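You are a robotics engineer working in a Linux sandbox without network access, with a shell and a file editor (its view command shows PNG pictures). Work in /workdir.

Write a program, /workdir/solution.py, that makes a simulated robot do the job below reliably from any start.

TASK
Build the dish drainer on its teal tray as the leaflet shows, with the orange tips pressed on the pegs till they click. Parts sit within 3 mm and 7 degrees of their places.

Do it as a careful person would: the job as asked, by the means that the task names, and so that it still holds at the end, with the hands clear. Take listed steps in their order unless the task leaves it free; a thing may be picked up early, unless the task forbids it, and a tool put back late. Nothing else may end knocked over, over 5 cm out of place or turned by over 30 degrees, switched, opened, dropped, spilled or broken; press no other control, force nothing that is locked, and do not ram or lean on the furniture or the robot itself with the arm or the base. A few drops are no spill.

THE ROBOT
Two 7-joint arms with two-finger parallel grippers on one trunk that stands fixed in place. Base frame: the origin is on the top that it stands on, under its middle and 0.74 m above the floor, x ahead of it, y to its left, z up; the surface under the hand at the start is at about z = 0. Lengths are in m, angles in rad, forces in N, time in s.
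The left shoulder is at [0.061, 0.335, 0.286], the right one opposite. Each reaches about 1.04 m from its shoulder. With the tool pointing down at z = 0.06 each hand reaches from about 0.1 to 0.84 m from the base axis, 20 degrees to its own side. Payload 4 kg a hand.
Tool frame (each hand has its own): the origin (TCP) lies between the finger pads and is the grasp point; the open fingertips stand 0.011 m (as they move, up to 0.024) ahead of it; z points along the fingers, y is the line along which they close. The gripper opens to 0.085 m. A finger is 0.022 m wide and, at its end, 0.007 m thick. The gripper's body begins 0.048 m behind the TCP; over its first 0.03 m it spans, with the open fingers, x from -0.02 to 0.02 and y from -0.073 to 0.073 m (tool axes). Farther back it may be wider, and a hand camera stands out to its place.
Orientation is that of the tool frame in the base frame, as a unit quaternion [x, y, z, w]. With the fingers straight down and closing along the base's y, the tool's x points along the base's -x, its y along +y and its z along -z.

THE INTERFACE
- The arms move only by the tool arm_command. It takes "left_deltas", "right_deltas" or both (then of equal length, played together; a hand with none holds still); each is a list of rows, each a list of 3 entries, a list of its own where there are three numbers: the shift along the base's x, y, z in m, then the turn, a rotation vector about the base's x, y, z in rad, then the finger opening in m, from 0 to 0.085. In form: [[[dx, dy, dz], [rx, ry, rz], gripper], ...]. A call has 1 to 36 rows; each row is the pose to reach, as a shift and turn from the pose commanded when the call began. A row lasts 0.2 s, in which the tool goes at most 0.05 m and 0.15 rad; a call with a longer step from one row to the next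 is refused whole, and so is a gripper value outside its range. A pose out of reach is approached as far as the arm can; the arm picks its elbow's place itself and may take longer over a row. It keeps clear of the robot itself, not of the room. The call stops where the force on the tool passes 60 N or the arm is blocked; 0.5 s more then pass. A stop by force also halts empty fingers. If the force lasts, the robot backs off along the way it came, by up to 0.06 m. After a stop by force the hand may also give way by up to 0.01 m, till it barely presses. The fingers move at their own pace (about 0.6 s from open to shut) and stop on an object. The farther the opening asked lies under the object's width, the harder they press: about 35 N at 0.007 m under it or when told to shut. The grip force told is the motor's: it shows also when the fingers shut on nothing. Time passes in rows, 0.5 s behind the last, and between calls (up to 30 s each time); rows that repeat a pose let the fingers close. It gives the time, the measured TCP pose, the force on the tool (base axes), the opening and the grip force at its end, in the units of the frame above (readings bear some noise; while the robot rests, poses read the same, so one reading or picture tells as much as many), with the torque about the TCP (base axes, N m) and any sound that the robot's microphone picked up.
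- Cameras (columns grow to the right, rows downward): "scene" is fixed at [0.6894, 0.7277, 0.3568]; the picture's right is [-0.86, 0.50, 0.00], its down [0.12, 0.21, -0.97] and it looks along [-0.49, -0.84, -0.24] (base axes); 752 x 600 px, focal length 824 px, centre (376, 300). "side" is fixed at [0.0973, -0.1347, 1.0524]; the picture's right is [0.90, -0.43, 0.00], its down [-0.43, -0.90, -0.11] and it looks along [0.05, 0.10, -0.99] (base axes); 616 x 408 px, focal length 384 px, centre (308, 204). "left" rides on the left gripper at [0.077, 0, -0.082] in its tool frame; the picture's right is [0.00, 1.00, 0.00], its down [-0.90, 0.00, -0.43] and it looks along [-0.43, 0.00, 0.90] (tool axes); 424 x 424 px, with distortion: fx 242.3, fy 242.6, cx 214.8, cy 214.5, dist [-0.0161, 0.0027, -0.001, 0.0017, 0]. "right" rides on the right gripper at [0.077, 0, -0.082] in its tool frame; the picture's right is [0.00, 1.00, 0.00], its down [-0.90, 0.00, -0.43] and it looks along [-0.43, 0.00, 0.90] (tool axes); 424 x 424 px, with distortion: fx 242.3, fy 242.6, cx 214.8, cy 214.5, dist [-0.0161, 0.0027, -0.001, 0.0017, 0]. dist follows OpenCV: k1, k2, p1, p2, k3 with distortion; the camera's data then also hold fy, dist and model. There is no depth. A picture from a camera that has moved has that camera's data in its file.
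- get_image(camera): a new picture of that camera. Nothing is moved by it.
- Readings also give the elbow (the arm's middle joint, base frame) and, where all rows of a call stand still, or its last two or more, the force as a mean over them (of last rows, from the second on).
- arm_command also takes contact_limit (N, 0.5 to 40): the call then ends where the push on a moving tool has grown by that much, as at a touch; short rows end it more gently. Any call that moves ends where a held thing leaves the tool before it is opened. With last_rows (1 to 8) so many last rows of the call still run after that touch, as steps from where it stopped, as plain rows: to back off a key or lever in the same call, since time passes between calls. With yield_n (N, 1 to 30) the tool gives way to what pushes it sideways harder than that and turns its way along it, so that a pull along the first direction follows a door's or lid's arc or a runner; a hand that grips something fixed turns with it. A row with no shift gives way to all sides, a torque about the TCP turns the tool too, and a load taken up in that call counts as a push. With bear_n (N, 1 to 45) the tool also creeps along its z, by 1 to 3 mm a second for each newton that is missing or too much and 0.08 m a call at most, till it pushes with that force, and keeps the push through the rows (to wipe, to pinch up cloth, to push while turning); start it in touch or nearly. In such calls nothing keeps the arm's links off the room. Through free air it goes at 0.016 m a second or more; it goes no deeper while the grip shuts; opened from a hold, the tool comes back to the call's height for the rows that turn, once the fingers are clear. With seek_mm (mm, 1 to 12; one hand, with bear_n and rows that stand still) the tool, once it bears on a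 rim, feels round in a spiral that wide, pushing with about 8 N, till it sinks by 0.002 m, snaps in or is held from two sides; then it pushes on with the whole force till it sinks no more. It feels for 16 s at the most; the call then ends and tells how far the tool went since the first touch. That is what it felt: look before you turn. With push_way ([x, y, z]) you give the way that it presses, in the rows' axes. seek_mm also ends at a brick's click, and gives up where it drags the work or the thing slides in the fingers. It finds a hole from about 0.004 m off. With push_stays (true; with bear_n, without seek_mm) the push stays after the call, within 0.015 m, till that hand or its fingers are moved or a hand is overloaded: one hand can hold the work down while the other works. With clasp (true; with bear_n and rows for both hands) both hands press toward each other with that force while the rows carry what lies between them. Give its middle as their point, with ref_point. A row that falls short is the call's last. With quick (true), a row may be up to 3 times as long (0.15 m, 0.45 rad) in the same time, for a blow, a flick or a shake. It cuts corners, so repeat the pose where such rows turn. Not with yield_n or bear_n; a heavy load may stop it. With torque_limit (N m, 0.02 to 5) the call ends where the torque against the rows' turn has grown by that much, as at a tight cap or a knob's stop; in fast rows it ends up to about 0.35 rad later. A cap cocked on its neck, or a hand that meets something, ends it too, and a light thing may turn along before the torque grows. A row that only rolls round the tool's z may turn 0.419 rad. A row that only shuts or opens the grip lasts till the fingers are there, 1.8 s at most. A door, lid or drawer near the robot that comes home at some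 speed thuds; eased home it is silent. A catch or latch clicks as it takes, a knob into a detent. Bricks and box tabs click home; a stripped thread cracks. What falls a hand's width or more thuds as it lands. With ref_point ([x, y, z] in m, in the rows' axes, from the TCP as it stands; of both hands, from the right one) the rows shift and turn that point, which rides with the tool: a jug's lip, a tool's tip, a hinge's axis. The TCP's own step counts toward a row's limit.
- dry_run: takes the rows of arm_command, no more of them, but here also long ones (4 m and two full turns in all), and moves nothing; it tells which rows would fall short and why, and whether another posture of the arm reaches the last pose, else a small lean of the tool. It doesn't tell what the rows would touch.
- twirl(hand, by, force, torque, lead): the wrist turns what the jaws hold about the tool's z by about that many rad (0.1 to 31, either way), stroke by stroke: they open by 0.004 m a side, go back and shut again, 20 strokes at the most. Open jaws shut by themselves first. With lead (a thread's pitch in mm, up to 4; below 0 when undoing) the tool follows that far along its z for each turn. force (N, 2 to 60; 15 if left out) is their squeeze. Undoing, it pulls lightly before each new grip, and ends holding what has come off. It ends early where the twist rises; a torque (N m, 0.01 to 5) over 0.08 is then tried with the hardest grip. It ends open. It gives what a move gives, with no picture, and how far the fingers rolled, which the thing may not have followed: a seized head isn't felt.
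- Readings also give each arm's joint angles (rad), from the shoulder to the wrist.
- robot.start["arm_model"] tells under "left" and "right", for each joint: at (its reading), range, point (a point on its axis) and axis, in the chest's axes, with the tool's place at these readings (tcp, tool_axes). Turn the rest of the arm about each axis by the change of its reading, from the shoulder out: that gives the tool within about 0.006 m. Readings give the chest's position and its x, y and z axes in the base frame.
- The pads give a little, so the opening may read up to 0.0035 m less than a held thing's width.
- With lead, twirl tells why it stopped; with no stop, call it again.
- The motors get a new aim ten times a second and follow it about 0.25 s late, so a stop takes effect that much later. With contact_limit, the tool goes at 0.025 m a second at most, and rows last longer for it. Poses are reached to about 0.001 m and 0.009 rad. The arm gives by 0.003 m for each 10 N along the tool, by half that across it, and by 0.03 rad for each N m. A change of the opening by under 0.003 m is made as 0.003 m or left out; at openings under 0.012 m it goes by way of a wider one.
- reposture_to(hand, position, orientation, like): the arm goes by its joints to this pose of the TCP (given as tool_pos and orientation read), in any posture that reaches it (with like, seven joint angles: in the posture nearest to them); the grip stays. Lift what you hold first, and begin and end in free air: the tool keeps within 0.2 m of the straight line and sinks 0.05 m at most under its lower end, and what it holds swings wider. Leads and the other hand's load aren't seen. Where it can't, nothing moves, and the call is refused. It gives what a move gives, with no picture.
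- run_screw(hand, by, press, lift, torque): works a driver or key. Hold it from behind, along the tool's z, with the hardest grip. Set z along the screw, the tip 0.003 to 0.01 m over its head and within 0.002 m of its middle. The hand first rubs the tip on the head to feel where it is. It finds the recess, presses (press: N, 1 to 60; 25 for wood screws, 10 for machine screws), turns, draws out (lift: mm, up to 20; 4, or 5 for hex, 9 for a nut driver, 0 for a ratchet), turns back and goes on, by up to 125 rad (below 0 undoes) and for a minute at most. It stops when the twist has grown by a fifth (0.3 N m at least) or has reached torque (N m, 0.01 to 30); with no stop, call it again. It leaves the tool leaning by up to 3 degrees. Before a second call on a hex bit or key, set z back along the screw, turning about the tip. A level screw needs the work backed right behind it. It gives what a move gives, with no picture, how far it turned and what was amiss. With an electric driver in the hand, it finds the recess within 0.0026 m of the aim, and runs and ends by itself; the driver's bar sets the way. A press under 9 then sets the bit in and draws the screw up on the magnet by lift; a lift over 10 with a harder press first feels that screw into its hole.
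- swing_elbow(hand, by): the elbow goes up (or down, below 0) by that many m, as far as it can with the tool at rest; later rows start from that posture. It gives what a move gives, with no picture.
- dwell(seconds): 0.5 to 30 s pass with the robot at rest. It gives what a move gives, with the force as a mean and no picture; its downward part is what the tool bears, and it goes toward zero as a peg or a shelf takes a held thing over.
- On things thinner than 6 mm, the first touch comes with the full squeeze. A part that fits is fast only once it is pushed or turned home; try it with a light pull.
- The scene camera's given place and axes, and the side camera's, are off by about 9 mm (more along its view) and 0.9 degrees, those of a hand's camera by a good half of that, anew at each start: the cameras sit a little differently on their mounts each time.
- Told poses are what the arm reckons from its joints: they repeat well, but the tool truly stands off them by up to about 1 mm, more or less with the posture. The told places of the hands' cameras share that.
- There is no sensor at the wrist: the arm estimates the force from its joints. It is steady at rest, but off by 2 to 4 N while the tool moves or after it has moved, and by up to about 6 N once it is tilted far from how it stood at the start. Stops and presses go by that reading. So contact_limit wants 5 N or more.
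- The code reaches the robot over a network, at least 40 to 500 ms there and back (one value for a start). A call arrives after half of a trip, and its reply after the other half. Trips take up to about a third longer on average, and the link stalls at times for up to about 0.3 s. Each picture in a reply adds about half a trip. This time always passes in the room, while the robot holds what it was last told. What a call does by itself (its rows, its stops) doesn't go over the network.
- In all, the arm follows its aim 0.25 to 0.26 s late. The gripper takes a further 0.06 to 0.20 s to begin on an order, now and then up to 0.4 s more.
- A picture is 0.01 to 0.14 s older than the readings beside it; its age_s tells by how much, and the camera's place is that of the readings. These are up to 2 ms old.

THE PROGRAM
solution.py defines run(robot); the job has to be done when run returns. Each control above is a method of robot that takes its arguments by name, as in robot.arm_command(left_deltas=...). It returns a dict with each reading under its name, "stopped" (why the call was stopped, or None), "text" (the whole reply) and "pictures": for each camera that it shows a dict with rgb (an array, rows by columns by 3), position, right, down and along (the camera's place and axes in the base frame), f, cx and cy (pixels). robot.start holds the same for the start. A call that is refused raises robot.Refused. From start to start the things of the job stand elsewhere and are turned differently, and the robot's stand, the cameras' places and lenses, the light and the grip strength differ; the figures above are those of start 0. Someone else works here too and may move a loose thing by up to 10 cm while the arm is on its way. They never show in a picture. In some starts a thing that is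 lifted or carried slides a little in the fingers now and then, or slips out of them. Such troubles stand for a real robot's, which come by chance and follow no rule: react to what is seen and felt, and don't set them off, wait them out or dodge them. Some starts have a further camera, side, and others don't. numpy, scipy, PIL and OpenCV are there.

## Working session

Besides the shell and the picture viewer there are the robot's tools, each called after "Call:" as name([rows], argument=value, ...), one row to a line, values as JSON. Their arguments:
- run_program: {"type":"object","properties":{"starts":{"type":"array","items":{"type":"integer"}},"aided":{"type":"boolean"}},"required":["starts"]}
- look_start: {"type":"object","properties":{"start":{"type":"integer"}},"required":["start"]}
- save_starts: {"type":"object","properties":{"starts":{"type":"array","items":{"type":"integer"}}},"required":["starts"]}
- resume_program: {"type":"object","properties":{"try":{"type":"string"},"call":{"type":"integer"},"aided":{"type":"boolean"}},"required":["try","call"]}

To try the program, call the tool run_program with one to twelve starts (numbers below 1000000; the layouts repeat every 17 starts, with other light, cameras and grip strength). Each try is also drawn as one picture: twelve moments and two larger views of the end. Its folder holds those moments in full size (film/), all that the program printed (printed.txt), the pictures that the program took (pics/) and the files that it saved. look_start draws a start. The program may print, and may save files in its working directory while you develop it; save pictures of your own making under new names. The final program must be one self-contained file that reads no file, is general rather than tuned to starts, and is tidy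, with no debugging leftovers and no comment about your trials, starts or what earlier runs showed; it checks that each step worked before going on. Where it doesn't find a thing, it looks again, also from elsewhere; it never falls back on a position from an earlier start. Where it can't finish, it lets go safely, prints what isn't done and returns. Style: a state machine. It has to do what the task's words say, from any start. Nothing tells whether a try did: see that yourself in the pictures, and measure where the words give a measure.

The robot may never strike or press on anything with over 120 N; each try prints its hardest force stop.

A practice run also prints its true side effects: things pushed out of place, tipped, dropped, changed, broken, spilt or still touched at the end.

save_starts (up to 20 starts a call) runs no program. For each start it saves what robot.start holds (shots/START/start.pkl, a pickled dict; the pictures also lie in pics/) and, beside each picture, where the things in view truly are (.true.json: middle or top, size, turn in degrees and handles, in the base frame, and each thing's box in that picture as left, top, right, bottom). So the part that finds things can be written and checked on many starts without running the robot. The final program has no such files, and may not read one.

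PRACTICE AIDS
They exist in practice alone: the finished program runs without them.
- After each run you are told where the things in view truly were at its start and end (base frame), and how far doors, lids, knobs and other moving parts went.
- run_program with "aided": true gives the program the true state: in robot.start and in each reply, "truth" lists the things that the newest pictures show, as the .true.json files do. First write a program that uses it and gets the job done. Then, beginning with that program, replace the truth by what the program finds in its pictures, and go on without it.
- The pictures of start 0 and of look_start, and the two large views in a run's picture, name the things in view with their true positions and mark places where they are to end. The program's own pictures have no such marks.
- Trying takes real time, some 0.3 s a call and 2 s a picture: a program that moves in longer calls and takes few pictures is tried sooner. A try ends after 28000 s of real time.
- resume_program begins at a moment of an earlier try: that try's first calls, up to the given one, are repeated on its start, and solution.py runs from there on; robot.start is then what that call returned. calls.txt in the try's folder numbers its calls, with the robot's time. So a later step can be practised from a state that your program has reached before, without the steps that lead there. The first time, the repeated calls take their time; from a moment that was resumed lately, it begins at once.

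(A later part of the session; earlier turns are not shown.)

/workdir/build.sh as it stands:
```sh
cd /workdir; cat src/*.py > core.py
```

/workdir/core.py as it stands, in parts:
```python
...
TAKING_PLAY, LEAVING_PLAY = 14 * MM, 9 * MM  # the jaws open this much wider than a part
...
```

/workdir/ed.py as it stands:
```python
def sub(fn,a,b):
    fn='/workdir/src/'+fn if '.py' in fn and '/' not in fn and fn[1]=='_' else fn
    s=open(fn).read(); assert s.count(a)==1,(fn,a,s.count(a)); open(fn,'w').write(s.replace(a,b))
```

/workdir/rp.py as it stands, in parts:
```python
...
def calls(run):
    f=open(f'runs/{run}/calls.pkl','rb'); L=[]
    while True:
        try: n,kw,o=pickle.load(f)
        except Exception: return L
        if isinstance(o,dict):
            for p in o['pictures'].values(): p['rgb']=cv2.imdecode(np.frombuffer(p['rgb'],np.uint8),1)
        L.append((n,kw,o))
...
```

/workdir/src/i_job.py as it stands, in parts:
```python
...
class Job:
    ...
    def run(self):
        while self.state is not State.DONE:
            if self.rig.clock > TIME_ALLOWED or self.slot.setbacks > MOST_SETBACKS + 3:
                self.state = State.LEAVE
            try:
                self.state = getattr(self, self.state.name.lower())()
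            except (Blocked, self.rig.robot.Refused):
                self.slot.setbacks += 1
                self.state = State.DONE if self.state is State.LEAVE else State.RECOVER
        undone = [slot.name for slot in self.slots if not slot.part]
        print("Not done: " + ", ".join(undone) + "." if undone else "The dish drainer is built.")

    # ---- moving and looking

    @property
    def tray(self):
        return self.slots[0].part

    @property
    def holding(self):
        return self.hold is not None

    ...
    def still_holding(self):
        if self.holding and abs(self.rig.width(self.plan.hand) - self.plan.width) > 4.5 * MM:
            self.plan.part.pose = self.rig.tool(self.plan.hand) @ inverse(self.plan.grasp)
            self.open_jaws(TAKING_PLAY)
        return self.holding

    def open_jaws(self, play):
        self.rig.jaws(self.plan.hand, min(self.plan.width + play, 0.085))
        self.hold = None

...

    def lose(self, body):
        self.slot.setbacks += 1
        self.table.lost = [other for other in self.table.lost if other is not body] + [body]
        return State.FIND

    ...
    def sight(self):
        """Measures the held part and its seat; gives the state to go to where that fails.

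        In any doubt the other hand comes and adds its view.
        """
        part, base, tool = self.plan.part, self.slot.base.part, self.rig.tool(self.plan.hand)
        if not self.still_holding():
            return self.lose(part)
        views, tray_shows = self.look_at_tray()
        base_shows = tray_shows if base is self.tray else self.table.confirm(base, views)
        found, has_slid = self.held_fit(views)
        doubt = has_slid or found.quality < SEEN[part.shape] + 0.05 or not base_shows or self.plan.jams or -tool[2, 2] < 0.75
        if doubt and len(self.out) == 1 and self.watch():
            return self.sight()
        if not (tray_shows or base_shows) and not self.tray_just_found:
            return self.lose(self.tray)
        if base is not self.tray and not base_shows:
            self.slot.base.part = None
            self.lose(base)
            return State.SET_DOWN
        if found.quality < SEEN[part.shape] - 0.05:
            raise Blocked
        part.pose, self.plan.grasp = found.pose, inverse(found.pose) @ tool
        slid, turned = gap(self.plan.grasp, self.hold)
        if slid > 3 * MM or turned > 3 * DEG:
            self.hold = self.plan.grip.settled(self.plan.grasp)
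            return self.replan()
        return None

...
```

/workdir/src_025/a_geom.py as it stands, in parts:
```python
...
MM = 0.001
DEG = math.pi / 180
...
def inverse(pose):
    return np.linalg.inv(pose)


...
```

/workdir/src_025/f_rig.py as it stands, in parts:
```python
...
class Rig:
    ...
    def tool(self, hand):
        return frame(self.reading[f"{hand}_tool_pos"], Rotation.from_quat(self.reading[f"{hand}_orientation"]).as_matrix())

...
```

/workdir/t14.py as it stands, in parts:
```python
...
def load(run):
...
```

```bash
cd /workdir; cat > /tmp/e.py <<'EOF'
from ed import sub
sub('i_job.py', '''    # ---- moving and looking
''', '''    def tell(self, setback):
        print(f"{self.slot.name}, {self.state.name.lower()}: {setback}.")

    # ---- moving and looking
''')
sub('i_job.py', '''            self.plan.part.pose = self.rig.tool(self.plan.hand) @ inverse(self.plan.grasp)
            self.open_jaws(TAKING_PLAY)
''', '''            self.tell("the part is not in the fingers")
            self.plan.part.pose = self.rig.tool(self.plan.hand) @ inverse(self.plan.grasp)
            self.open_jaws(TAKING_PLAY)
''')
sub('i_job.py', '''    def lose(self, body):
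        self.slot.setbacks += 1
''', '''    def lose(self, body):
        self.tell(f"looking for the {body.shape.name}")
        self.slot.setbacks += 1
''')
sub('i_job.py', '''        if slid > 3 * MM or turned > 3 * DEG:
''', '''        if slid > 3 * MM or turned > 3 * DEG:
            self.tell("the part has slid in the fingers")
''')
sub('i_job.py', '''            except (Blocked, self.rig.robot.Refused):
                self.slot.setbacks += 1
''', '''            except (Blocked, self.rig.robot.Refused):
                self.tell("broken off")
                self.slot.setbacks += 1
''')
EOF
python /tmp/e.py; sh build.sh; python lint.py; sed -n 1,96p src/a_geom.py | head -50; cat src/f_rig.py
```

```text
unused def __add__
undefined top x
undefined top y
undefined top flip
undefined top z
undefined top a
lint done
"""Builds the dish drainer on its tray, in the leaflet's order: hoops, cup, divider, pegs, tips.

Every thing is a small solid model whose edges are fitted to the pictures of the hands' cameras.
A part is measured before it is taken, in the fingers, over its seat and after it is let go; what
was moved, has slid or has fallen is looked for and handled anew. `Job` is the state machine.
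"""
import contextlib
import dataclasses
import enum
import functools
import itertools
import math
from dataclasses import dataclass, field

import cv2
import numpy as np
from scipy.spatial.transform import Rotation

MM = 0.001
DEG = math.pi / 180
HANDS = ("left", "right")
OTHER = {"left": "right", "right": "left"}


# ---------------------------------------------------------------- poses

def shift(x=0.0, y=0.0, z=0.0):
    """4x4 translations; the arguments broadcast."""
    xyz = np.stack(np.broadcast_arrays(x, y, z), -1)
    pose = np.tile(np.eye(4), xyz.shape[:-1] + (1, 1))
    pose[..., :3, 3] = xyz
    return pose


def turn(axis, angle):
    """4x4 rotations about the axis "x", "y" or "z"."""
    i, j = {"x": (1, 2), "y": (2, 0), "z": (0, 1)}[axis]
    pose = np.tile(np.eye(4), np.shape(angle) + (1, 1))
    pose[..., i, i] = pose[..., j, j] = np.cos(angle)
    pose[..., j, i] = np.sin(angle)
    pose[..., i, j] = -np.sin(angle)
    return pose


def frame(position, rotation):
    pose = np.eye(4)
    pose[:3, :3], pose[:3, 3] = rotation, position
    return pose




# ---------------------------------------------------------------- the robot

class Rig:
    """The robot's controls and readings, in terms of poses."""

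    def __init__(self, robot):
        self.robot, self.reading, self.heard = robot, robot.start, []
        self.mounts = {hand: Mount() for hand in HANDS}
        self.openings = dict.fromkeys(HANDS, 0.085)

    def note(self, reply):
        self.reading = reply
        self.heard.append(str(reply.get("heard") or ""))

    @property
    def clock(self):
        return self.reading["clock"]

    def tool(self, hand):
        return frame(self.reading[f"{hand}_tool_pos"], Rotation.from_quat(self.reading[f"{hand}_orientation"]).as_matrix())

    def width(self, hand):
        return self.reading[f"{hand}_width"]

    def force(self, hand):
        return np.array(self.reading[f"{hand}_force"])

    def arm(self, hand):
        """The solids of an arm as it stands, with its hand."""
        tool, elbow, links = self.tool(hand), np.array(self.reading[f"{hand}_elbow"]), Shape("arm", PALE)
        for joint in (SHOULDER[hand], tool[:3, 3] - WRIST_TO_TOOL * tool[:3, 2]):
            links.rod(joint / MM, elbow / MM, 50, outline=False)
        return links.solids + (hand_solids(round(max(self.width(hand), 0) / MM)) + CAMERA_SOLIDS).at(tool)

    def rows(self, hand, poses):
        steps = [difference(pose, self.tool(hand)) for pose in poses]
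        return {f"{hand}_deltas": [[step[:3].tolist(), step[3:].tolist(), float(self.openings[hand])] for step in steps]}

    def play(self, hand, poses, **options):
        """Runs through the poses; tells whether the tool got to the last one."""
        for first in range(0, len(poses), 20):
            batch = poses[first:first + 20]
            self.note(self.robot.arm_command(**self.rows(hand, batch), **options))
            distance, angle = gap(self.tool(hand), batch[-1])
            if self.reading["stopped"] or distance > 6 * MM or angle > 0.05:
                return False
        return True

    def line(self, hand, goal, stride=0.04, **options):
        return self.play(hand, straight(self.tool(hand), goal, stride) + [goal], **options)

    def jaws(self, hand, opening):
        self.openings[hand] = opening
        self.play(hand, [self.tool(hand)] * 2)

    def unload(self, hand):
        """Takes back the push with which the arm bears down."""
        push = self.force(hand)[2]
        if push > 4:
            self.line(hand, shift(z=0.3 * MM * (push - 2)) @ self.tool(hand))

    def reposture(self, hand, goal):
        self.note(self.robot.reposture_to(
            hand=hand, position=goal[:3, 3].tolist(), orientation=Rotation.from_matrix(goal[:3, :3]).as_quat().tolist(),
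            like=[float(angle) for angle in joint_angles(hand, posture_for(hand, goal))]))

    def look(self, hand):
        reply = self.robot.get_image(camera=hand)
        self.heard.append(str(reply.get("heard") or ""))
        return View(reply["pictures"][hand], self.mounts[hand], self.width(hand))
```

```bash
cd /workdir; sed -i 's/self.tell("broken off")/self.tell("backing off")/' src/i_job.py; sh build.sh; python lint.py | tail -1; cp core.py solution.py; cp core.py core_030.py; cp -r src src_030; python -c "import solution"
```

```text
lint done
```

Call:
run_program(starts=[212,213,214,215,216,217,218,219,220,221,222,223])

```text
start 212: the program ran to its end; ended at 638 s after 313 calls; force stops 0; side effects: none; picture: runs/030_start212/film.png
truly, at the start (base frame, m): drainer tray middle [0.229, 0.151, 0.017], turned -90.0 degrees; plate hoop middle [0.261, 0.498, 0.053], turned -117.0 degrees; plate hoop middle [0.243, 0.462, 0.053], turned -117.0 degrees; plate hoop middle [0.226, 0.426, 0.053], turned -117.0 degrees; plate hoop middle [0.208, 0.391, 0.053], turned -117.0 degrees; cup peg middle [0.086, -0.195, 0.061], turned -83.0 degrees; cup peg middle [0.129, -0.19, 0.061], turned -83.0 degrees; cup peg middle [0.173, -0.185, 0.061], turned -83.0 degrees; cutlery cup middle [0.206, -0.075, 0.039], turned 165.0 degrees; cup divider middle [0.219, -0.179, 0.055], turned -83.0 degrees; peg tip middle [0.012, 0.083, 0.009], turned -3.0 degrees; peg tip middle [0.374, 0.144, 0.009], turned 172.0 degrees; peg tip middle [0.329, -0.096, 0.009], turned 18.0 degrees; dish drainer leaflet middle [0.514, 0.102, 0.133], turned -93.0 degrees; tile shard middle [0.355, -0.324, 0.007], turned -38.0 degrees; hoop block middle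 [0.235, 0.444, 0.013], turned -117.0 degrees
truly, at the end (base frame, m): drainer tray middle [0.229, 0.151, 0.017], turned -90.0 degrees; plate hoop middle [0.229, 0.227, 0.059], turned -90.0 degrees; plate hoop middle [0.229, 0.259, 0.059], turned -90.0 degrees; plate hoop middle [0.229, 0.195, 0.059], turned -90.0 degrees; plate hoop middle [0.229, 0.163, 0.059], turned -90.0 degrees; cup peg middle [0.187, 0.115, 0.067], turned 148.0 degrees; cup peg middle [0.187, 0.055, 0.067], turned 14.0 degrees; cup peg middle [0.271, 0.114, 0.067], turned -90.0 degrees; cutlery cup middle [0.254, 0.055, 0.053], turned 90.0 degrees; cup divider middle [0.254, 0.055, 0.065], turned -90.0 degrees; peg tip middle [0.187, 0.115, 0.116], turned -157.0 degrees; peg tip middle [0.187, 0.055, 0.116], turned 139.0 degrees; peg tip middle [0.271, 0.114, 0.116], turned 33.0 degrees; trivet frame middle [0.23, -0.59, 0.01], turned -90.0 degrees; hoop block middle [0.235, 0.444, 0.013], turned -117.0 degrees; tile shard middle [0.257, -0.419, 0.007], turned -94.0 degrees
peg 1, align: the part has slid in the fingers.
The dish drainer is built.

start 213: the program ran to its end; ended at 825 s after 355 calls; force stops 0; side effects: none; picture: runs/030_start213/film.png
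truly, at the start (base frame, m): drainer tray middle [0.284, -0.008, 0.017], turned -79.0 degrees; plate hoop middle [0.202, 0.379, 0.053], turned -104.0 degrees; plate hoop middle [0.193, 0.34, 0.053], turned -104.0 degrees; plate hoop middle [0.184, 0.301, 0.053], turned -104.0 degrees; plate hoop middle [0.174, 0.262, 0.053], turned -104.0 degrees; cup peg middle [0.217, -0.3, 0.061], turned -62.0 degrees; cup peg middle [0.256, -0.279, 0.061], turned -62.0 degrees; cup peg middle [0.294, -0.259, 0.061], turned -62.0 degrees; cutlery cup middle [0.561, -0.27, 0.039], turned 166.0 degrees; cup divider middle [0.335, -0.237, 0.055], turned -62.0 degrees; peg tip middle [0.441, -0.225, 0.009], turned 26.0 degrees; peg tip middle [0.291, 0.323, 0.009], turned -113.0 degrees; peg tip middle [0.11, 0.037, 0.009], turned 42.0 degrees; dish drainer leaflet middle [0.566, 0.038, 0.133], turned -94.0 degrees; tile shard middle [0.405, -0.424, 0.007], turned -38.0 degrees; peg block middle [0.277, -0.268, 0.014], turned -62.0 degrees
truly, at the end (base frame, m): drainer tray middle [0.284, -0.008, 0.017], turned -79.0 degrees; plate hoop middle [0.263, 0.098, 0.059], turned -79.0 degrees; plate hoop middle [0.276, 0.035, 0.059], turned 102.0 degrees; plate hoop middle [0.282, 0.004, 0.059], turned -79.0 degrees; plate hoop middle [0.27, 0.067, 0.059], turned -79.0 degrees; cup peg middle [0.25, -0.051, 0.067], turned -139.0 degrees; cup peg middle [0.262, -0.11, 0.067], turned 12.0 degrees; cup peg middle [0.332, -0.035, 0.067], turned 10.0 degrees; cutlery cup middle [0.328, -0.096, 0.053], turned -79.0 degrees; cup divider middle [0.328, -0.097, 0.065], turned -79.0 degrees; peg tip middle [0.332, -0.035, 0.116], turned 50.0 degrees; peg tip middle [0.25, -0.051, 0.116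], turned -153.0 degrees; peg tip middle [0.262, -0.11, 0.116], turned 11.0 degrees; soap pump middle [0.325, 0.755, 0.079], turned -90.0 degrees; tile shard middle [0.215, -0.519, 0.007], turned -37.0 degrees; soap pump middle [0.385, 0.755, 0.079], turned -90.0 degrees
hoop 3, carry: the part is not in the fingers.
hoop 3, carry: looking for the hoop.
hoop 3, hand_over: backing off.
hoop 3, recover: the part is not in the fingers.
hoop 3, recover: looking for the hoop.
hoop 3, carry: the part has slid in the fingers.
The dish drainer is built.

start 214: the program ran to its end; ended at 670 s after 331 calls; force stops 0; side effects: none; picture: runs/030_start214/film.png
truly, at the start (base frame, m): drainer tray middle [0.217, 0.053, 0.017], turned -109.0 degrees; plate hoop middle [0.243, 0.374, 0.053], turned -86.0 degrees; plate hoop middle [0.246, 0.334, 0.053], turned -86.0 degrees; plate hoop middle [0.249, 0.294, 0.053], turned -86.0 degrees; plate hoop middle [0.252, 0.254, 0.053], turned -86.0 degrees; cup peg middle [0.18, -0.299, 0.061], turned -95.0 degrees; cup peg middle [0.224, -0.302, 0.061], turned -95.0 degrees; cup peg middle [0.268, -0.306, 0.061], turned -95.0 degrees; cutlery cup middle [0.208, -0.185, 0.039], turned 118.0 degrees; cup divider middle [0.314, -0.31, 0.055], turned -95.0 degrees; peg tip middle [0.44, 0.216, 0.009], turned 124.0 degrees; peg tip middle [0.349, 0.317, 0.009], turned 114.0 degrees; peg tip middle [0.375, -0.122, 0.009], turned -126.0 degrees; tile shard middle [0.405, -0.424, 0.007], turned -38.0 degrees; dish drainer leaflet middle [0.51, -0.029, 0.133], turned -88.0 degrees; tile shard middle [0.397, -0.516, 0.007], turned -100.0 degrees
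truly, at the end (base frame, m): drainer tray middle [0.217, 0.053, 0.017], turned -109.0 degrees; plate hoop middle [0.23, 0.095, 0.059], turned -108.0 degrees; plate hoop middle [0.22, 0.065, 0.059], turned -108.0 degrees; plate hoop middle [0.241, 0.125, 0.059], turned -109.0 degrees; plate hoop middle [0.251, 0.155, 0.059], turned -109.0 degrees; cup peg middle [0.165, 0.033, 0.067], turned 41.0 degrees; cup peg middle [0.146, -0.024, 0.067], turned -21.0 degrees; cup peg middle [0.245, 0.005, 0.067], turned -19.0 degrees; cutlery cup middle [0.21, -0.046, 0.053], turned 71.0 degrees; cup divider middle [0.21, -0.046, 0.065], turned -108.0 degrees; peg tip middle [0.165, 0.033, 0.116], turned 58.0 degrees; peg tip middle [0.146, -0.024, 0.116], turned 30.0 degrees; peg tip middle [0.245, 0.005, 0.116], turned -101.0 degrees; tile shard middle [0.215, -0.519, 0.007], turned -37.0 degrees; tile shard middle [0.306, -0.519, 0.007], turned -94.0 degrees; trivet frame middle [0.28, -0.69, 0.01], turned -90.0 degrees
cutlery cup, align: looking for the tray.
The dish drainer is built.

start 215: the program ran to its end; ended at 836 s after 349 calls; force stops 0; side effects: none; picture: runs/030_start215/film.png
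truly, at the start (base frame, m): drainer tray middle [0.261, 0.034, 0.017], turned 58.0 degrees; plate hoop middle [0.336, 0.344, 0.053], turned -86.0 degrees; plate hoop middle [0.339, 0.304, 0.053], turned -86.0 degrees; plate hoop middle [0.341, 0.264, 0.053], turned -86.0 degrees; plate hoop middle [0.344, 0.224, 0.053], turned -86.0 degrees; cup peg middle [0.342, -0.23, 0.061], turned -98.0 degrees; cup peg middle [0.386, -0.236, 0.061], turned -98.0 degrees; cup peg middle [0.429, -0.243, 0.061], turned -98.0 degrees; cutlery cup middle [0.131, -0.187, 0.039], turned -29.0 degrees; cup divider middle [0.475, -0.25, 0.055], turned -98.0 degrees; peg tip middle [0.451, -0.124, 0.009], turned -103.0 degrees; peg tip middle [0.431, 0.028, 0.009], turned 64.0 degrees; peg tip middle [0.224, -0.173, 0.009], turned -82.0 degrees; dish drainer leaflet middle [0.586, 0.125, 0.133], turned -95.0 degrees; tile shard middle [0.455, -0.423, 0.007], turned -38.0 degrees; tile shard middle [0.357, -0.423, 0.007], turned -120.0 degrees
truly, at the end (base frame, m): drainer tray middle [0.261, 0.034, 0.017], turned 58.0 degrees; plate hoop middle [0.255, 0.023, 0.059], turned -123.0 degrees; plate hoop middle [0.237, -0.003, 0.059], turned -123.0 degrees; plate hoop middle [0.221, -0.031, 0.059], turned -122.0 degrees; plate hoop middle [0.204, -0.057, 0.059], turned -122.0 degrees; cup peg middle [0.316, 0.041, 0.067], turned -63.0 degrees; cup peg middle [0.348, 0.092, 0.067], turned -123.0 degrees; cup peg middle [0.246, 0.086, 0.067], turned -51.0 degrees; cutlery cup middle [0.291, 0.128, 0.053], turned -122.0 degrees; cup divider middle [0.291, 0.127, 0.065], turned -122.0 degrees; peg tip middle [0.246, 0.086, 0.116], turned -62.0 degrees; peg tip middle [0.348, 0.092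, 0.116], turned 78.0 degrees; peg tip middle [0.316, 0.041, 0.116], turned -33.0 degrees; tile shard middle [0.265, -0.519, 0.007], turned -37.0 degrees; tile shard middle [0.357, -0.519, 0.007], turned -94.0 degrees; tile shard middle [0.27, -0.421, 0.007], turned -94.0 degrees
hoop 2, carry: backing off.
hoop 2, recover: the part is not in the fingers.
hoop 2, recover: looking for the hoop.
hoop 2, align: the part has slid in the fingers.
divider, carry: the part has slid in the fingers.
tip 3, grasp: looking for the tip.
The dish drainer is built.

start 216: the program ran to its end; ended at 642 s after 326 calls; force stops 0; side effects: none; picture: runs/030_start216/film.png
truly, at the start (base frame, m): drainer tray middle [0.338, -0.033, 0.017], turned -90.0 degrees; plate hoop middle [0.271, 0.291, 0.053], turned -95.0 degrees; plate hoop middle [0.268, 0.251, 0.053], turned -95.0 degrees; plate hoop middle [0.264, 0.211, 0.053], turned -95.0 degrees; plate hoop middle [0.261, 0.171, 0.053], turned -95.0 degrees; cup peg middle [0.226, -0.401, 0.061], turned -81.0 degrees; cup peg middle [0.269, -0.394, 0.061], turned -81.0 degrees; cup peg middle [0.313, -0.388, 0.061], turned -81.0 degrees; cutlery cup middle [0.383, -0.261, 0.039], turned -93.0 degrees; cup divider middle [0.358, -0.381, 0.055], turned -81.0 degrees; peg tip middle [0.163, 0.107, 0.009], turned -147.0 degrees; peg tip middle [0.477, -0.022, 0.009], turned -85.0 degrees; peg tip middle [0.276, -0.225, 0.009], turned -133.0 degrees; dish drainer leaflet middle [0.616, -0.073, 0.133], turned -92.0 degrees; tile shard middle [0.455, -0.523, 0.007], turned -38.0 degrees; peg block middle [0.293, -0.391, 0.014], turned -81.0 degrees
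truly, at the end (base frame, m): drainer tray middle [0.338, -0.033, 0.017], turned -90.0 degrees; plate hoop middle [0.338, -0.021, 0.059], turned -90.0 degrees; plate hoop middle [0.338, 0.011, 0.059], turned -90.0 degrees; plate hoop middle [0.338, 0.043, 0.059], turned -90.0 degrees; plate hoop middle [0.338, 0.075, 0.059], turned -90.0 degrees; cup peg middle [0.296, -0.069, 0.067], turned 58.0 degrees; cup peg middle [0.296, -0.129, 0.067], turned -24.0 degrees; cup peg middle [0.38, -0.069, 0.067], turned -1.0 degrees; cutlery cup middle [0.364, -0.129, 0.053], turned -90.0 degrees; cup divider middle [0.364, -0.13, 0.065], turned -90.0 degrees; peg tip middle [0.38, -0.069, 0.116], turned 166.0 degrees; peg tip middle [0.296, -0.129, 0.116], turned -87.0 degrees; peg tip middle [0.296, -0.069, 0.116], turned -131.0 degrees; soap pump middle [0.375, 0.655, 0.079], turned -90.0 degrees; tile shard middle [0.27, -0.521, 0.007], turned -94.0 degrees; tile shard middle [0.265, -0.619, 0.007], turned -37.0 degrees
cutlery cup, carry: the part has slid in the fingers.
cutlery cup, align: the part has slid in the fingers.
The dish drainer is built.

start 217: the program ran to its end; ended at 668 s after 335 calls; force stops 0; side effects: none; picture: runs/030_start217/film.png
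truly, at the start (base frame, m): drainer tray middle [0.28, 0.12, 0.017], turned -176.0 degrees; plate hoop middle [0.187, 0.367, 0.053], turned -92.0 degrees; plate hoop middle [0.185, 0.327, 0.053], turned -92.0 degrees; plate hoop middle [0.184, 0.287, 0.053], turned -92.0 degrees; plate hoop middle [0.182, 0.247, 0.053], turned -92.0 degrees; cup peg middle [0.239, -0.17, 0.061], turned -89.0 degrees; cup peg middle [0.283, -0.169, 0.061], turned -89.0 degrees; cup peg middle [0.327, -0.168, 0.061], turned -89.0 degrees; cutlery cup middle [0.198, -0.023, 0.039], turned 110.0 degrees; cup divider middle [0.373, -0.166, 0.055], turned -89.0 degrees; peg tip middle [0.252, 0.444, 0.009], turned -166.0 degrees; peg tip middle [0.421, -0.048, 0.009], turned -160.0 degrees; peg tip middle [0.214, -0.266, 0.009], turned 37.0 degrees; dish drainer leaflet middle [0.574, 0.105, 0.133], turned -91.0 degrees; tile shard middle [0.405, -0.323, 0.007], turned -38.0 degrees; peg block middle [0.307, -0.168, 0.014], turned -89.0 degrees
truly, at the end (base frame, m): drainer tray middle [0.28, 0.12, 0.017], turned -176.0 degrees; plate hoop middle [0.356, 0.126, 0.059], turned -176.0 degrees; plate hoop middle [0.292, 0.121, 0.059], turned -176.0 degrees; plate hoop middle [0.324, 0.123, 0.059], turned -176.0 degrees; plate hoop middle [0.388, 0.128, 0.059], turned 5.0 degrees; cup peg middle [0.241, 0.159, 0.067], turned -101.0 degrees; cup peg middle [0.181, 0.154, 0.067], turned 4.0 degrees; cup peg middle [0.247, 0.075, 0.067], turned -86.0 degrees; cutlery cup middle [0.186, 0.087, 0.053], turned -175.0 degrees; cup divider middle [0.187, 0.087, 0.065], turned 5.0 degrees; peg tip middle [0.181, 0.154, 0.116], turned 109.0 degrees; peg tip middle [0.247, 0.075, 0.116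], turned -141.0 degrees; peg tip middle [0.241, 0.159, 0.116], turned -20.0 degrees; trivet frame middle [0.28, -0.59, 0.01], turned -90.0 degrees; tile shard middle [0.215, -0.419, 0.007], turned -37.0 degrees; tile shard middle [0.307, -0.419, 0.007], turned -94.0 degrees
cutlery cup, align: looking for the tray.
peg 2, align: the part has slid in the fingers.
The dish drainer is built.

start 218: the program ran to its end; ended at 650 s after 307 calls; force stops 0; side effects: none; picture: runs/030_start218/film.png
truly, at the start (base frame, m): drainer tray middle [0.25, -0.024, 0.017], turned -3.0 degrees; plate hoop middle [0.277, 0.237, 0.053], turned -108.0 degrees; plate hoop middle [0.264, 0.199, 0.053], turned -108.0 degrees; plate hoop middle [0.252, 0.161, 0.053], turned -108.0 degrees; plate hoop middle [0.239, 0.123, 0.053], turned -108.0 degrees; cup peg middle [0.158, -0.348, 0.061], turned -90.0 degrees; cup peg middle [0.202, -0.348, 0.061], turned -90.0 degrees; cup peg middle [0.246, -0.348, 0.061], turned -90.0 degrees; cutlery cup middle [0.069, -0.449, 0.039], turned -89.0 degrees; cup divider middle [0.292, -0.348, 0.055], turned -90.0 degrees; peg tip middle [0.311, -0.193, 0.009], turned -159.0 degrees; peg tip middle [0.136, -0.228, 0.009], turned -141.0 degrees; peg tip middle [0.395, -0.375, 0.009], turned -92.0 degrees; tile shard middle [0.405, -0.524, 0.007], turned -38.0 degrees; tile shard middle [0.397, -0.616, 0.007], turned -100.0 degrees; tile shard middle [0.307, -0.523, 0.007], turned -120.0 degrees
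truly, at the end (base frame, m): drainer tray middle [0.25, -0.024, 0.017], turned -3.0 degrees; plate hoop middle [0.238, -0.024, 0.059], turned 177.0 degrees; plate hoop middle [0.206, -0.022, 0.059], turned 177.0 degrees; plate hoop middle [0.174, -0.02, 0.059], turned 177.0 degrees; plate hoop middle [0.142, -0.019, 0.059], turned 177.0 degrees; cup peg middle [0.284, -0.068, 0.067], turned -92.0 degrees; cup peg middle [0.343, -0.072, 0.067], turned -166.0 degrees; cup peg middle [0.288, 0.015, 0.067], turned 86.0 degrees; cutlery cup middle [0.347, -0.004, 0.053], turned -3.0 degrees; cup divider middle [0.347, -0.005, 0.065], turned -3.0 degrees; peg tip middle [0.343, -0.072, 0.116], turned -142.0 degrees; peg tip middle [0.284, -0.068, 0.116], turned -143.0 degrees; peg tip middle [0.288, 0.015, 0.116], turned -24.0 degrees; soap pump middle [0.325, 0.655, 0.079], turned -90.0 degrees; soap pump middle [0.385, 0.655, 0.079], turned -90.0 degrees; tile shard middle [0.22, -0.521, 0.007], turned -94.0 degrees
The dish drainer is built.

start 219: the program ran to its end; ended at 691 s after 326 calls; force stops 0; side effects: none; picture: runs/030_start219/film.png
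truly, at the start (base frame, m): drainer tray middle [0.16, 0.026, 0.017], turned 96.0 degrees; plate hoop middle [0.424, 0.309, 0.053], turned -79.0 degrees; plate hoop middle [0.432, 0.269, 0.053], turned -79.0 degrees; plate hoop middle [0.44, 0.23, 0.053], turned -79.0 degrees; plate hoop middle [0.447, 0.191, 0.053], turned -79.0 degrees; cup peg middle [0.297, -0.187, 0.061], turned -69.0 degrees; cup peg middle [0.338, -0.171, 0.061], turned -69.0 degrees; cup peg middle [0.379, -0.155, 0.061], turned -69.0 degrees; cutlery cup middle [0.419, 0.091, 0.039], turned 84.0 degrees; cup divider middle [0.422, -0.139, 0.055], turned -69.0 degrees; peg tip middle [0.283, 0.146, 0.009], turned 154.0 degrees; peg tip middle [0.588, -0.208, 0.009], turned -139.0 degrees; peg tip middle [0.486, -0.224, 0.009], turned 102.0 degrees; dish drainer leaflet middle [0.626, 0.051, 0.133], turned -92.0 degrees; tile shard middle [0.455, -0.423, 0.007], turned -38.0 degrees; peg block middle [0.36, -0.162, 0.014], turned -69.0 degrees
truly, at the end (base frame, m): drainer tray middle [0.16, 0.026, 0.017], turned 96.0 degrees; plate hoop middle [0.161, 0.014, 0.059], turned -84.0 degrees; plate hoop middle [0.165, -0.018, 0.059], turned -84.0 degrees; plate hoop middle [0.168, -0.05, 0.059], turned -84.0 degrees; plate hoop middle [0.172, -0.082, 0.059], turned -84.0 degrees; cup peg middle [0.198, 0.066, 0.067], turned -24.0 degrees; cup peg middle [0.191, 0.126, 0.067], turned -85.0 degrees; cup peg middle [0.115, 0.057, 0.067], turned -10.0 degrees; cutlery cup middle [0.125, 0.119, 0.053], turned 96.0 degrees; cup divider middle [0.124, 0.119, 0.065], turned -84.0 degrees; peg tip middle [0.191, 0.126, 0.116], turned 141.0 degrees; peg tip middle [0.198, 0.066, 0.116], turned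 -89.0 degrees; peg tip middle [0.115, 0.057, 0.116], turned -97.0 degrees; tile shard middle [0.265, -0.519, 0.007], turned -37.0 degrees; tile shard middle [0.357, -0.519, 0.007], turned -94.0 degrees; tile shard middle [0.27, -0.421, 0.007], turned -94.0 degrees
tip 1, carry: backing off.
tip 1, recover: the part is not in the fingers.
tip 1, recover: looking for the tip.
The dish drainer is built.

start 220: the program ran to its end; ended at 624 s after 298 calls; force stops 0; side effects: none; picture: runs/030_start220/film.png
truly, at the start (base frame, m): drainer tray middle [0.221, 0.1, 0.017], turned 55.0 degrees; plate hoop middle [0.301, 0.439, 0.053], turned -91.0 degrees; plate hoop middle [0.3, 0.399, 0.053], turned -91.0 degrees; plate hoop middle [0.299, 0.359, 0.053], turned -91.0 degrees; plate hoop middle [0.298, 0.319, 0.053], turned -91.0 degrees; cup peg middle [0.277, -0.258, 0.061], turned -77.0 degrees; cup peg middle [0.32, -0.248, 0.061], turned -77.0 degrees; cup peg middle [0.363, -0.238, 0.061], turned -77.0 degrees; cutlery cup middle [0.424, -0.044, 0.039], turned 78.0 degrees; cup divider middle [0.408, -0.228, 0.055], turned -77.0 degrees; peg tip middle [0.442, 0.261, 0.009], turned 92.0 degrees; peg tip middle [0.479, 0.308, 0.009], turned -102.0 degrees; peg tip middle [0.372, -0.147, 0.009], turned 80.0 degrees; dish drainer leaflet middle [0.624, 0.103, 0.133], turned -87.0 degrees; peg block middle [0.343, -0.242, 0.014], turned -77.0 degrees; tile shard middle [0.455, -0.374, 0.007], turned -38.0 degrees
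truly, at the end (base frame, m): drainer tray middle [0.221, 0.1, 0.017], turned 55.0 degrees; plate hoop middle [0.178, 0.038, 0.059], turned -125.0 degrees; plate hoop middle [0.194, 0.062, 0.059], turned -125.0 degrees; plate hoop middle [0.215, 0.092, 0.059], turned -125.0 degrees; plate hoop middle [0.159, 0.011, 0.059], turned -125.0 degrees; cup peg middle [0.276, 0.106, 0.067], turned -37.0 degrees; cup peg middle [0.31, 0.155, 0.067], turned 53.0 degrees; cup peg middle [0.207, 0.154, 0.067], turned -35.0 degrees; cutlery cup middle [0.255, 0.194, 0.053], turned 55.0 degrees; cup divider middle [0.255, 0.193, 0.065], turned -125.0 degrees; peg tip middle [0.207, 0.154, 0.116], turned 42.0 degrees; peg tip middle [0.31, 0.155, 0.116], turned -141.0 degrees; peg tip middle [0.276, 0.106, 0.116], turned 86.0 degrees; tile shard middle [0.265, -0.469, 0.007], turned -37.0 degrees; trivet frame middle [0.33, -0.64, 0.01], turned -90.0 degrees; tile shard middle [0.356, -0.469, 0.007], turned -94.0 degrees
cutlery cup, grasp: looking for the cup.
The dish drainer is built.

start 221: the program ran to its end; ended at 611 s after 313 calls; force stops 0; side effects: none; picture: runs/030_start221/film.png
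truly, at the start (base frame, m): drainer tray middle [0.325, 0.011, 0.017], turned -82.0 degrees; plate hoop middle [0.233, 0.318, 0.053], turned -78.0 degrees; plate hoop middle [0.241, 0.279, 0.053], turned -78.0 degrees; plate hoop middle [0.249, 0.24, 0.053], turned -78.0 degrees; plate hoop middle [0.258, 0.201, 0.053], turned -78.0 degrees; cup peg middle [0.205, -0.311, 0.061], turned -100.0 degrees; cup peg middle [0.248, -0.319, 0.061], turned -100.0 degrees; cup peg middle [0.291, -0.327, 0.061], turned -100.0 degrees; cutlery cup middle [0.463, -0.346, 0.039], turned -152.0 degrees; cup divider middle [0.337, -0.335, 0.055], turned -100.0 degrees; peg tip middle [0.417, -0.219, 0.009], turned -153.0 degrees; peg tip middle [0.264, -0.169, 0.009], turned 68.0 degrees; peg tip middle [0.132, -0.019, 0.009], turned -49.0 degrees; dish drainer leaflet middle [0.606, 0.016, 0.133], turned -89.0 degrees; trivet frame middle [0.33, -0.74, 0.01], turned -90.0 degrees; tile shard middle [0.265, -0.569, 0.007], turned -37.0 degrees
truly, at the end (base frame, m): drainer tray middle [0.325, 0.011, 0.017], turned -82.0 degrees; plate hoop middle [0.323, 0.023, 0.059], turned -82.0 degrees; plate hoop middle [0.319, 0.055, 0.059], turned -82.0 degrees; plate hoop middle [0.315, 0.086, 0.059], turned -82.0 degrees; plate hoop middle [0.31, 0.118, 0.059], turned -82.0 degrees; cup peg middle [0.288, -0.031, 0.067], turned 37.0 degrees; cup peg middle [0.295, -0.09, 0.067], turned 7.0 degrees; cup peg middle [0.371, -0.019, 0.067], turned 7.0 degrees; cutlery cup middle [0.363, -0.08, 0.053], turned -83.0 degrees; cup divider middle [0.363, -0.081, 0.065], turned -83.0 degrees; peg tip middle [0.371, -0.019, 0.116], turned -131.0 degrees; peg tip middle [0.288, -0.031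, 0.116], turned 45.0 degrees; peg tip middle [0.295, -0.09, 0.116], turned -71.0 degrees; tile shard middle [0.265, -0.569, 0.007], turned -37.0 degrees; tile shard middle [0.27, -0.471, 0.007], turned -94.0 degrees; tile shard middle [0.357, -0.569, 0.007], turned -94.0 degrees
hoop 3, carry: the part has slid in the fingers.
The dish drainer is built.

start 222: the program ran to its end; ended at 757 s after 311 calls; force stops 0; side effects: none; picture: runs/030_start222/film.png
truly, at the start (base frame, m): drainer tray middle [0.286, 0.007, 0.017], turned -88.0 degrees; plate hoop middle [0.23, 0.351, 0.053], turned -75.0 degrees; plate hoop middle [0.24, 0.312, 0.053], turned -75.0 degrees; plate hoop middle [0.25, 0.274, 0.053], turned -75.0 degrees; plate hoop middle [0.261, 0.235, 0.053], turned -75.0 degrees; cup peg middle [0.196, -0.379, 0.061], turned -58.0 degrees; cup peg middle [0.234, -0.356, 0.061], turned -58.0 degrees; cup peg middle [0.271, -0.332, 0.061], turned -58.0 degrees; cutlery cup middle [0.129, -0.196, 0.039], turned -94.0 degrees; cup divider middle [0.31, -0.308, 0.055], turned -58.0 degrees; peg tip middle [0.159, 0.047, 0.009], turned 168.0 degrees; peg tip middle [0.499, 0.188, 0.009], turned -25.0 degrees; peg tip middle [0.122, 0.167, 0.009], turned 98.0 degrees; dish drainer leaflet middle [0.554, -0.062, 0.133], turned -88.0 degrees; tile shard middle [0.405, -0.473, 0.007], turned -38.0 degrees; peg block middle [0.254, -0.343, 0.014], turned -58.0 degrees
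truly, at the end (base frame, m): drainer tray middle [0.286, 0.007, 0.017], turned -88.0 degrees; plate hoop middle [0.285, 0.019, 0.059], turned -87.0 degrees; plate hoop middle [0.284, 0.051, 0.059], turned -88.0 degrees; plate hoop middle [0.283, 0.083, 0.059], turned -88.0 degrees; plate hoop middle [0.281, 0.115, 0.059], turned -88.0 degrees; cup peg middle [0.245, -0.03, 0.067], turned 108.0 degrees; cup peg middle [0.247, -0.09, 0.067], turned 31.0 degrees; cup peg middle [0.329, -0.027, 0.067], turned 1.0 degrees; cutlery cup middle [0.315, -0.088, 0.053], turned -88.0 degrees; cup divider middle [0.314, -0.088, 0.065], turned -88.0 degrees; peg tip middle [0.329, -0.027, 0.116], turned 138.0 degrees; peg tip middle [0.247, -0.09, 0.116], turned -67.0 degrees; peg tip middle [0.245, -0.03, 0.116], turned 101.0 degrees; tile shard middle [0.215, -0.569, 0.007], turned -37.0 degrees; tile shard middle [0.307, -0.569, 0.007], turned -94.0 degrees; tile shard middle [0.22, -0.471, 0.007], turned -94.0 degrees
divider, align: backing off.
The dish drainer is built.

start 223: the program ran to its end; ended at 579 s after 291 calls; force stops 0; side effects: none; picture: runs/030_start223/film.png
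truly, at the start (base frame, m): drainer tray middle [0.234, 0.091, 0.017], turned -111.0 degrees; plate hoop middle [0.28, 0.423, 0.053], turned -61.0 degrees; plate hoop middle [0.299, 0.388, 0.053], turned -61.0 degrees; plate hoop middle [0.318, 0.353, 0.053], turned -61.0 degrees; plate hoop middle [0.338, 0.318, 0.053], turned -61.0 degrees; cup peg middle [0.167, -0.215, 0.061], turned -95.0 degrees; cup peg middle [0.211, -0.218, 0.061], turned -95.0 degrees; cup peg middle [0.255, -0.222, 0.061], turned -95.0 degrees; cutlery cup middle [0.243, -0.116, 0.039], turned -92.0 degrees; cup divider middle [0.301, -0.226, 0.055], turned -95.0 degrees; peg tip middle [0.197, 0.3, 0.009], turned 83.0 degrees; peg tip middle [0.376, -0.161, 0.009], turned -100.0 degrees; peg tip middle [0.435, 0.217, 0.009], turned 28.0 degrees; dish drainer leaflet middle [0.568, 0.118, 0.133], turned -88.0 degrees; hoop block middle [0.309, 0.371, 0.013], turned -61.0 degrees; peg block middle [0.235, -0.22, 0.014], turned -95.0 degrees
truly, at the end (base frame, m): drainer tray middle [0.234, 0.091, 0.017], turned -111.0 degrees; plate hoop middle [0.238, 0.102, 0.059], turned -110.0 degrees; plate hoop middle [0.249, 0.132, 0.059], turned -111.0 degrees; plate hoop middle [0.272, 0.192, 0.059], turned -111.0 degrees; plate hoop middle [0.261, 0.162, 0.059], turned -111.0 degrees; cup peg middle [0.182, 0.072, 0.067], turned 9.0 degrees; cup peg middle [0.161, 0.016, 0.067], turned 40.0 degrees; cup peg middle [0.261, 0.042, 0.067], turned -20.0 degrees; cutlery cup middle [0.224, -0.007, 0.053], turned -111.0 degrees; cup divider middle [0.224, -0.008, 0.065], turned -110.0 degrees; peg tip middle [0.182, 0.072, 0.116], turned 51.0 degrees; peg tip middle [0.261, 0.042, 0.116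], turned -74.0 degrees; peg tip middle [0.161, 0.016, 0.116], turned -22.0 degrees; trivet frame middle [0.28, -0.64, 0.01], turned -90.0 degrees; tile shard middle [0.215, -0.469, 0.007], turned -37.0 degrees; tile shard middle [0.307, -0.469, 0.007], turned -94.0 degrees
The dish drainer is built.
```

```bash
cd /workdir; ls runs/030_start213 runs/030_start213/film; ls runs/030_start213/pics | wc -l; sed -n 85,150p runs/030_start213/calls.txt | cut -c1-220
```

```text
runs/030_start213:
calls.txt
film
film.png
pics
printed.txt
solution.py

runs/030_start213/film:
00_0s.png
01_37s.png
02_72s.png
03_99s.png
04_159s.png
05_202s.png
06_244s.png
07_358s.png
08_457s.png
09_571s.png
10_706s.png
11_825s.png
254
85 219.3 s arm_command
86 219.6 s get_image
87 224.3 s arm_command
88 224.5 s get_image
89 226.1 s arm_command
90 229.2 s arm_command
91 229.4 s get_image
92 231.1 s arm_command
93 232.8 s arm_command
94 234.1 s arm_command
95 235.4 s arm_command
96 240.6 s arm_command
97 240.8 s get_image
98 244.3 s arm_command
99 244.5 s get_image
100 247.7 s arm_command
101 247.9 s get_image
102 252.6 s arm_command
103 252.8 s get_image
104 287.6 s arm_command
105 292.1 s arm_command
106 292.3 s get_image
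107 293.9 s arm_command
108 299.4 s arm_command
109 299.6 s get_image
110 301.2 s arm_command
111 302.7 s arm_command
112 304.3 s arm_command
113 305.6 s arm_command
114 306.7 s arm_command
115 307.8 s arm_command
116 312.6 s arm_command
117 312.9 s get_image
118 316.6 s arm_command
119 316.8 s get_image
120 321.5 s arm_command
121 321.7 s get_image
122 326.0 s arm_command
123 326.2 s get_image
124 358.0 s arm_command
125 360.9 s arm_command
126 361.2 s get_image
127 362.6 s arm_command
128 369.0 s arm_command
129 369.2 s get_image
130 371.2 s arm_command
131 372.7 s arm_command
132 376.7 s arm_command
133 382.0 s arm_command
134 382.9 s arm_command
135 383.2 s get_image
136 383.5 s get_image
137 387.1 s arm_command
138 387.3 s get_image
139 387.6 s get_image
140 390.1 s arm_command
141 391.6 s arm_command
142 393.0 s arm_command
143 394.9 s arm_command
144 399.4 s arm_command
145 401.7 s reposture_to
146 406.4 s arm_command
147 409.4 s arm_command
148 409.6 s get_image
149 414.8 s arm_command
150 415.1 s get_image
```

View /workdir/runs/030_start213/film.png

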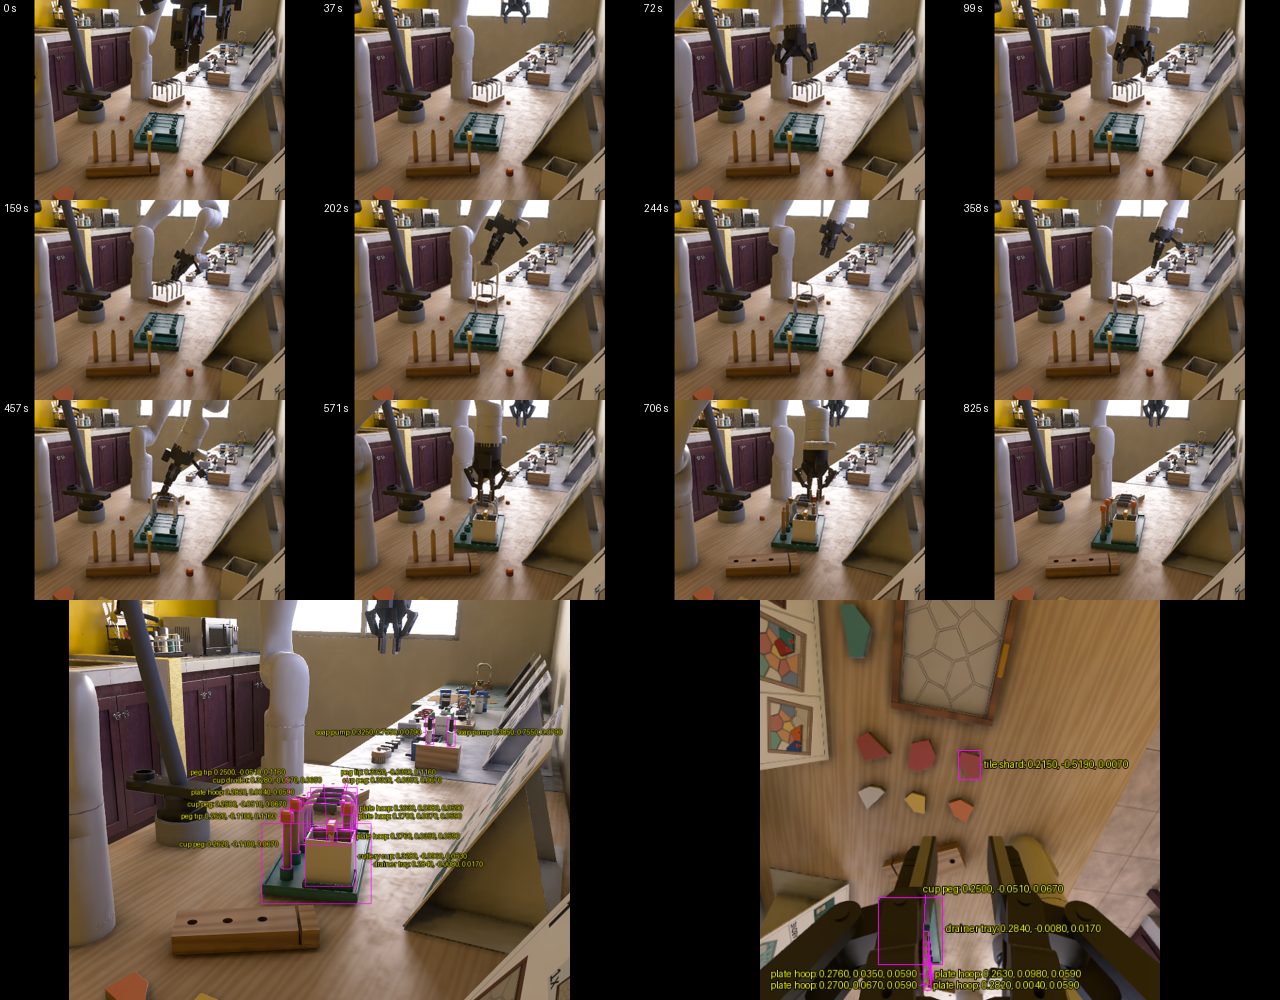

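```bash
cd /workdir; cat > t33.py <<'EOF'
# true offsets of seated parts at the last pictures of aided runs
import pickle,glob,numpy as np,collections,sys
S={'plate hoop':([(x,0) for x in (-108.5,-76.5,-44.5,-12.5)],59),'cup peg':([(36,42),(96,-42),(36,-42)],67),'peg tip':([(36,42),(96,-42),(36,-42)],116),'cutlery cup':([(96.5,25.5)],53),'cup divider':([(96.5,25.5)],65)}
R=collections.defaultdict(list); shown=False
for run in sorted(glob.glob('runs/0[12]*/calls.pkl')):
    f=open(run,'rb'); last=None
    while True:
        try: n,kw,o=pickle.load(f)
        except Exception: break
        if isinstance(o,dict) and o.get('truth') and sum(t['name'] in S for t in o['truth'])>=6 and any(t['name']=='drainer tray' for t in o['truth']): last=o['truth']
    if not last: continue
    T=next(t for t in last if t['name']=='drainer tray')
    if not shown: print(T); shown=True
    a=np.radians(T.get('turn',T.get('turn_deg',T.get('yaw',0)))); M=np.array([[np.cos(a),np.sin(a)],[-np.sin(a),np.cos(a)]])
    for t in last:
        if t['name'] in S and abs(t['centre'][2]*1000-S[t['name']][1])<2:
            d=M@(np.array(t['centre'][:2])-T['centre'][:2])*1000-np.array(S[t['name']][0]); d=d[np.argmin(np.linalg.norm(d,axis=1))]
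            if np.linalg.norm(d)<8: R[t['name']].append((*d,t['centre'][2]*1000,t['tilt']))
for k,v in R.items():
    v=np.array(v); print(k,len(v),'min',v.min(0).round(1),'max',v.max(0).round(1),'median',np.median(v,0).round(1))
EOF
time python t33.py
```

```text
{'name': 'drainer tray', 'centre': [0.325, 0.011, 0.017], 'size': [0.27, 0.144, 0.034], 'yaw': -83.0, 'tilt': 0, 'foot_top_z': [0.0, 0.034]}
plate hoop 182 min [-3.6 -1.9 59.   0. ] max [ 3.  1. 60.  6.] median [ 0.5 -0.2 59.   0. ]
cup peg 91 min [-1.1 -1.8 67.   0. ] max [ 0.8  1.  67.   0. ] median [-0. -0. 67.  0.]
cutlery cup 44 min [-1.7 -1.5 53.   0. ] max [  0.3   1.4  53.  180. ] median [-0.5  0.5 53.   0. ]
cup divider 33 min [-1.5 -1.7 65.   0. ] max [ 0.   1.5 65.   0. ] median [-0.5  0.6 65.   0. ]
peg tip 69 min [ -1.1  -1.8 116.    0. ] max [  0.9   1.  116.    0. ] median [  0.  -0. 116.   0.]
real	0m2.303s
user	0m0.774s
sys	0m1.017s
```

```bash
cd /workdir; cat > t34.py <<'EOF'
# history of true hoop offsets in aided runs
import pickle,glob,numpy as np,collections,sys
X=np.array((-108.5,-76.5,-44.5,-12.5)); allv=[]
for run in sorted(glob.glob('runs/0[12]*/calls.pkl')):
    f=open(run,'rb'); H=collections.defaultdict(list); i=0
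    while True:
        try: n,kw,o=pickle.load(f)
        except Exception: break
        i+=1
        if not (isinstance(o,dict) and o.get('truth')): continue
        T=next((t for t in o['truth'] if t['name']=='drainer tray'),None)
        if not T: continue
        a=np.radians(T['yaw']); M=np.array([[np.cos(a),np.sin(a)],[-np.sin(a),np.cos(a)]])
        for t in o['truth']:
            if t['name']=='plate hoop' and abs(t['centre'][2]*1000-59)<2:
                d=M@(np.array(t['centre'][:2])-T['centre'][:2])*1000; k=np.argmin(abs(d[0]-X))
                if abs(d[1])<5 and abs(d[0]-X[k])<8: H[k].append((i,round(d[0]-X[k],1),t['tilt']))
    for k,h in sorted(H.items()):
        allv.append((int(run[5:8]),h[-1][2]))
        if h[-1][2]>=2:
            ch=[h[0]]+[b for a,b in zip(h,h[1:]) if b[2]!=a[2]]; print(run[5:-10],'hoop',k+1,[(i,float(d),t) for i,d,t in ch][:6])
allv=np.array(allv); print(np.bincount(allv[:,1]), np.bincount(allv[allv[:,0]>=17,1]))
EOF
python t34.py
```

```text
013_start0 hoop 1 [(59, 0.6, 0), (337, -2.5, 4), (358, -3.5, 6)]
013_start1 hoop 1 [(59, 0.4, 0), (210, -1.5, 4)]
013_start1 hoop 2 [(77, 0.4, 0), (210, -1.5, 4)]
013_start1 hoop 3 [(95, 0.5, 0), (210, 3.5, 4)]
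013_start1 hoop 4 [(116, 0.5, 0), (210, 3.5, 4)]
015_start7 hoop 1 [(59, 1.0, 0), (89, -2.1, 4)]
023_start35 hoop 3 [(103, 0.5, 0), (105, 2.5, 3), (125, -2.5, 4)]
023_start35 hoop 4 [(123, 0.5, 1), (125, 2.5, 3)]
026_start43 hoop 4 [(140, 0.1, 0), (143, 2.3, 4)]
026_start44 hoop 4 [(187, -0.1, 0), (226, 3.0, 4)]
026_start48 hoop 4 [(142, 0.5, 0), (189, -1.5, 4)]
028_start52 hoop 4 [(153, 0.5, 0), (236, -1.5, 4)]
028_start53 hoop 3 [(98, 0.5, 0), (130, 0.8, 1), (146, 0.8, 0), (148, -0.4, 2)]
028_start54 hoop 3 [(121, 0.5, 1), (123, 0.5, 0), (124, 2.5, 3)]
029_start52 hoop 4 [(1, -1.5, 4)]
[171   3   1   2  11   0   1] [114   0   1   2   6]
```

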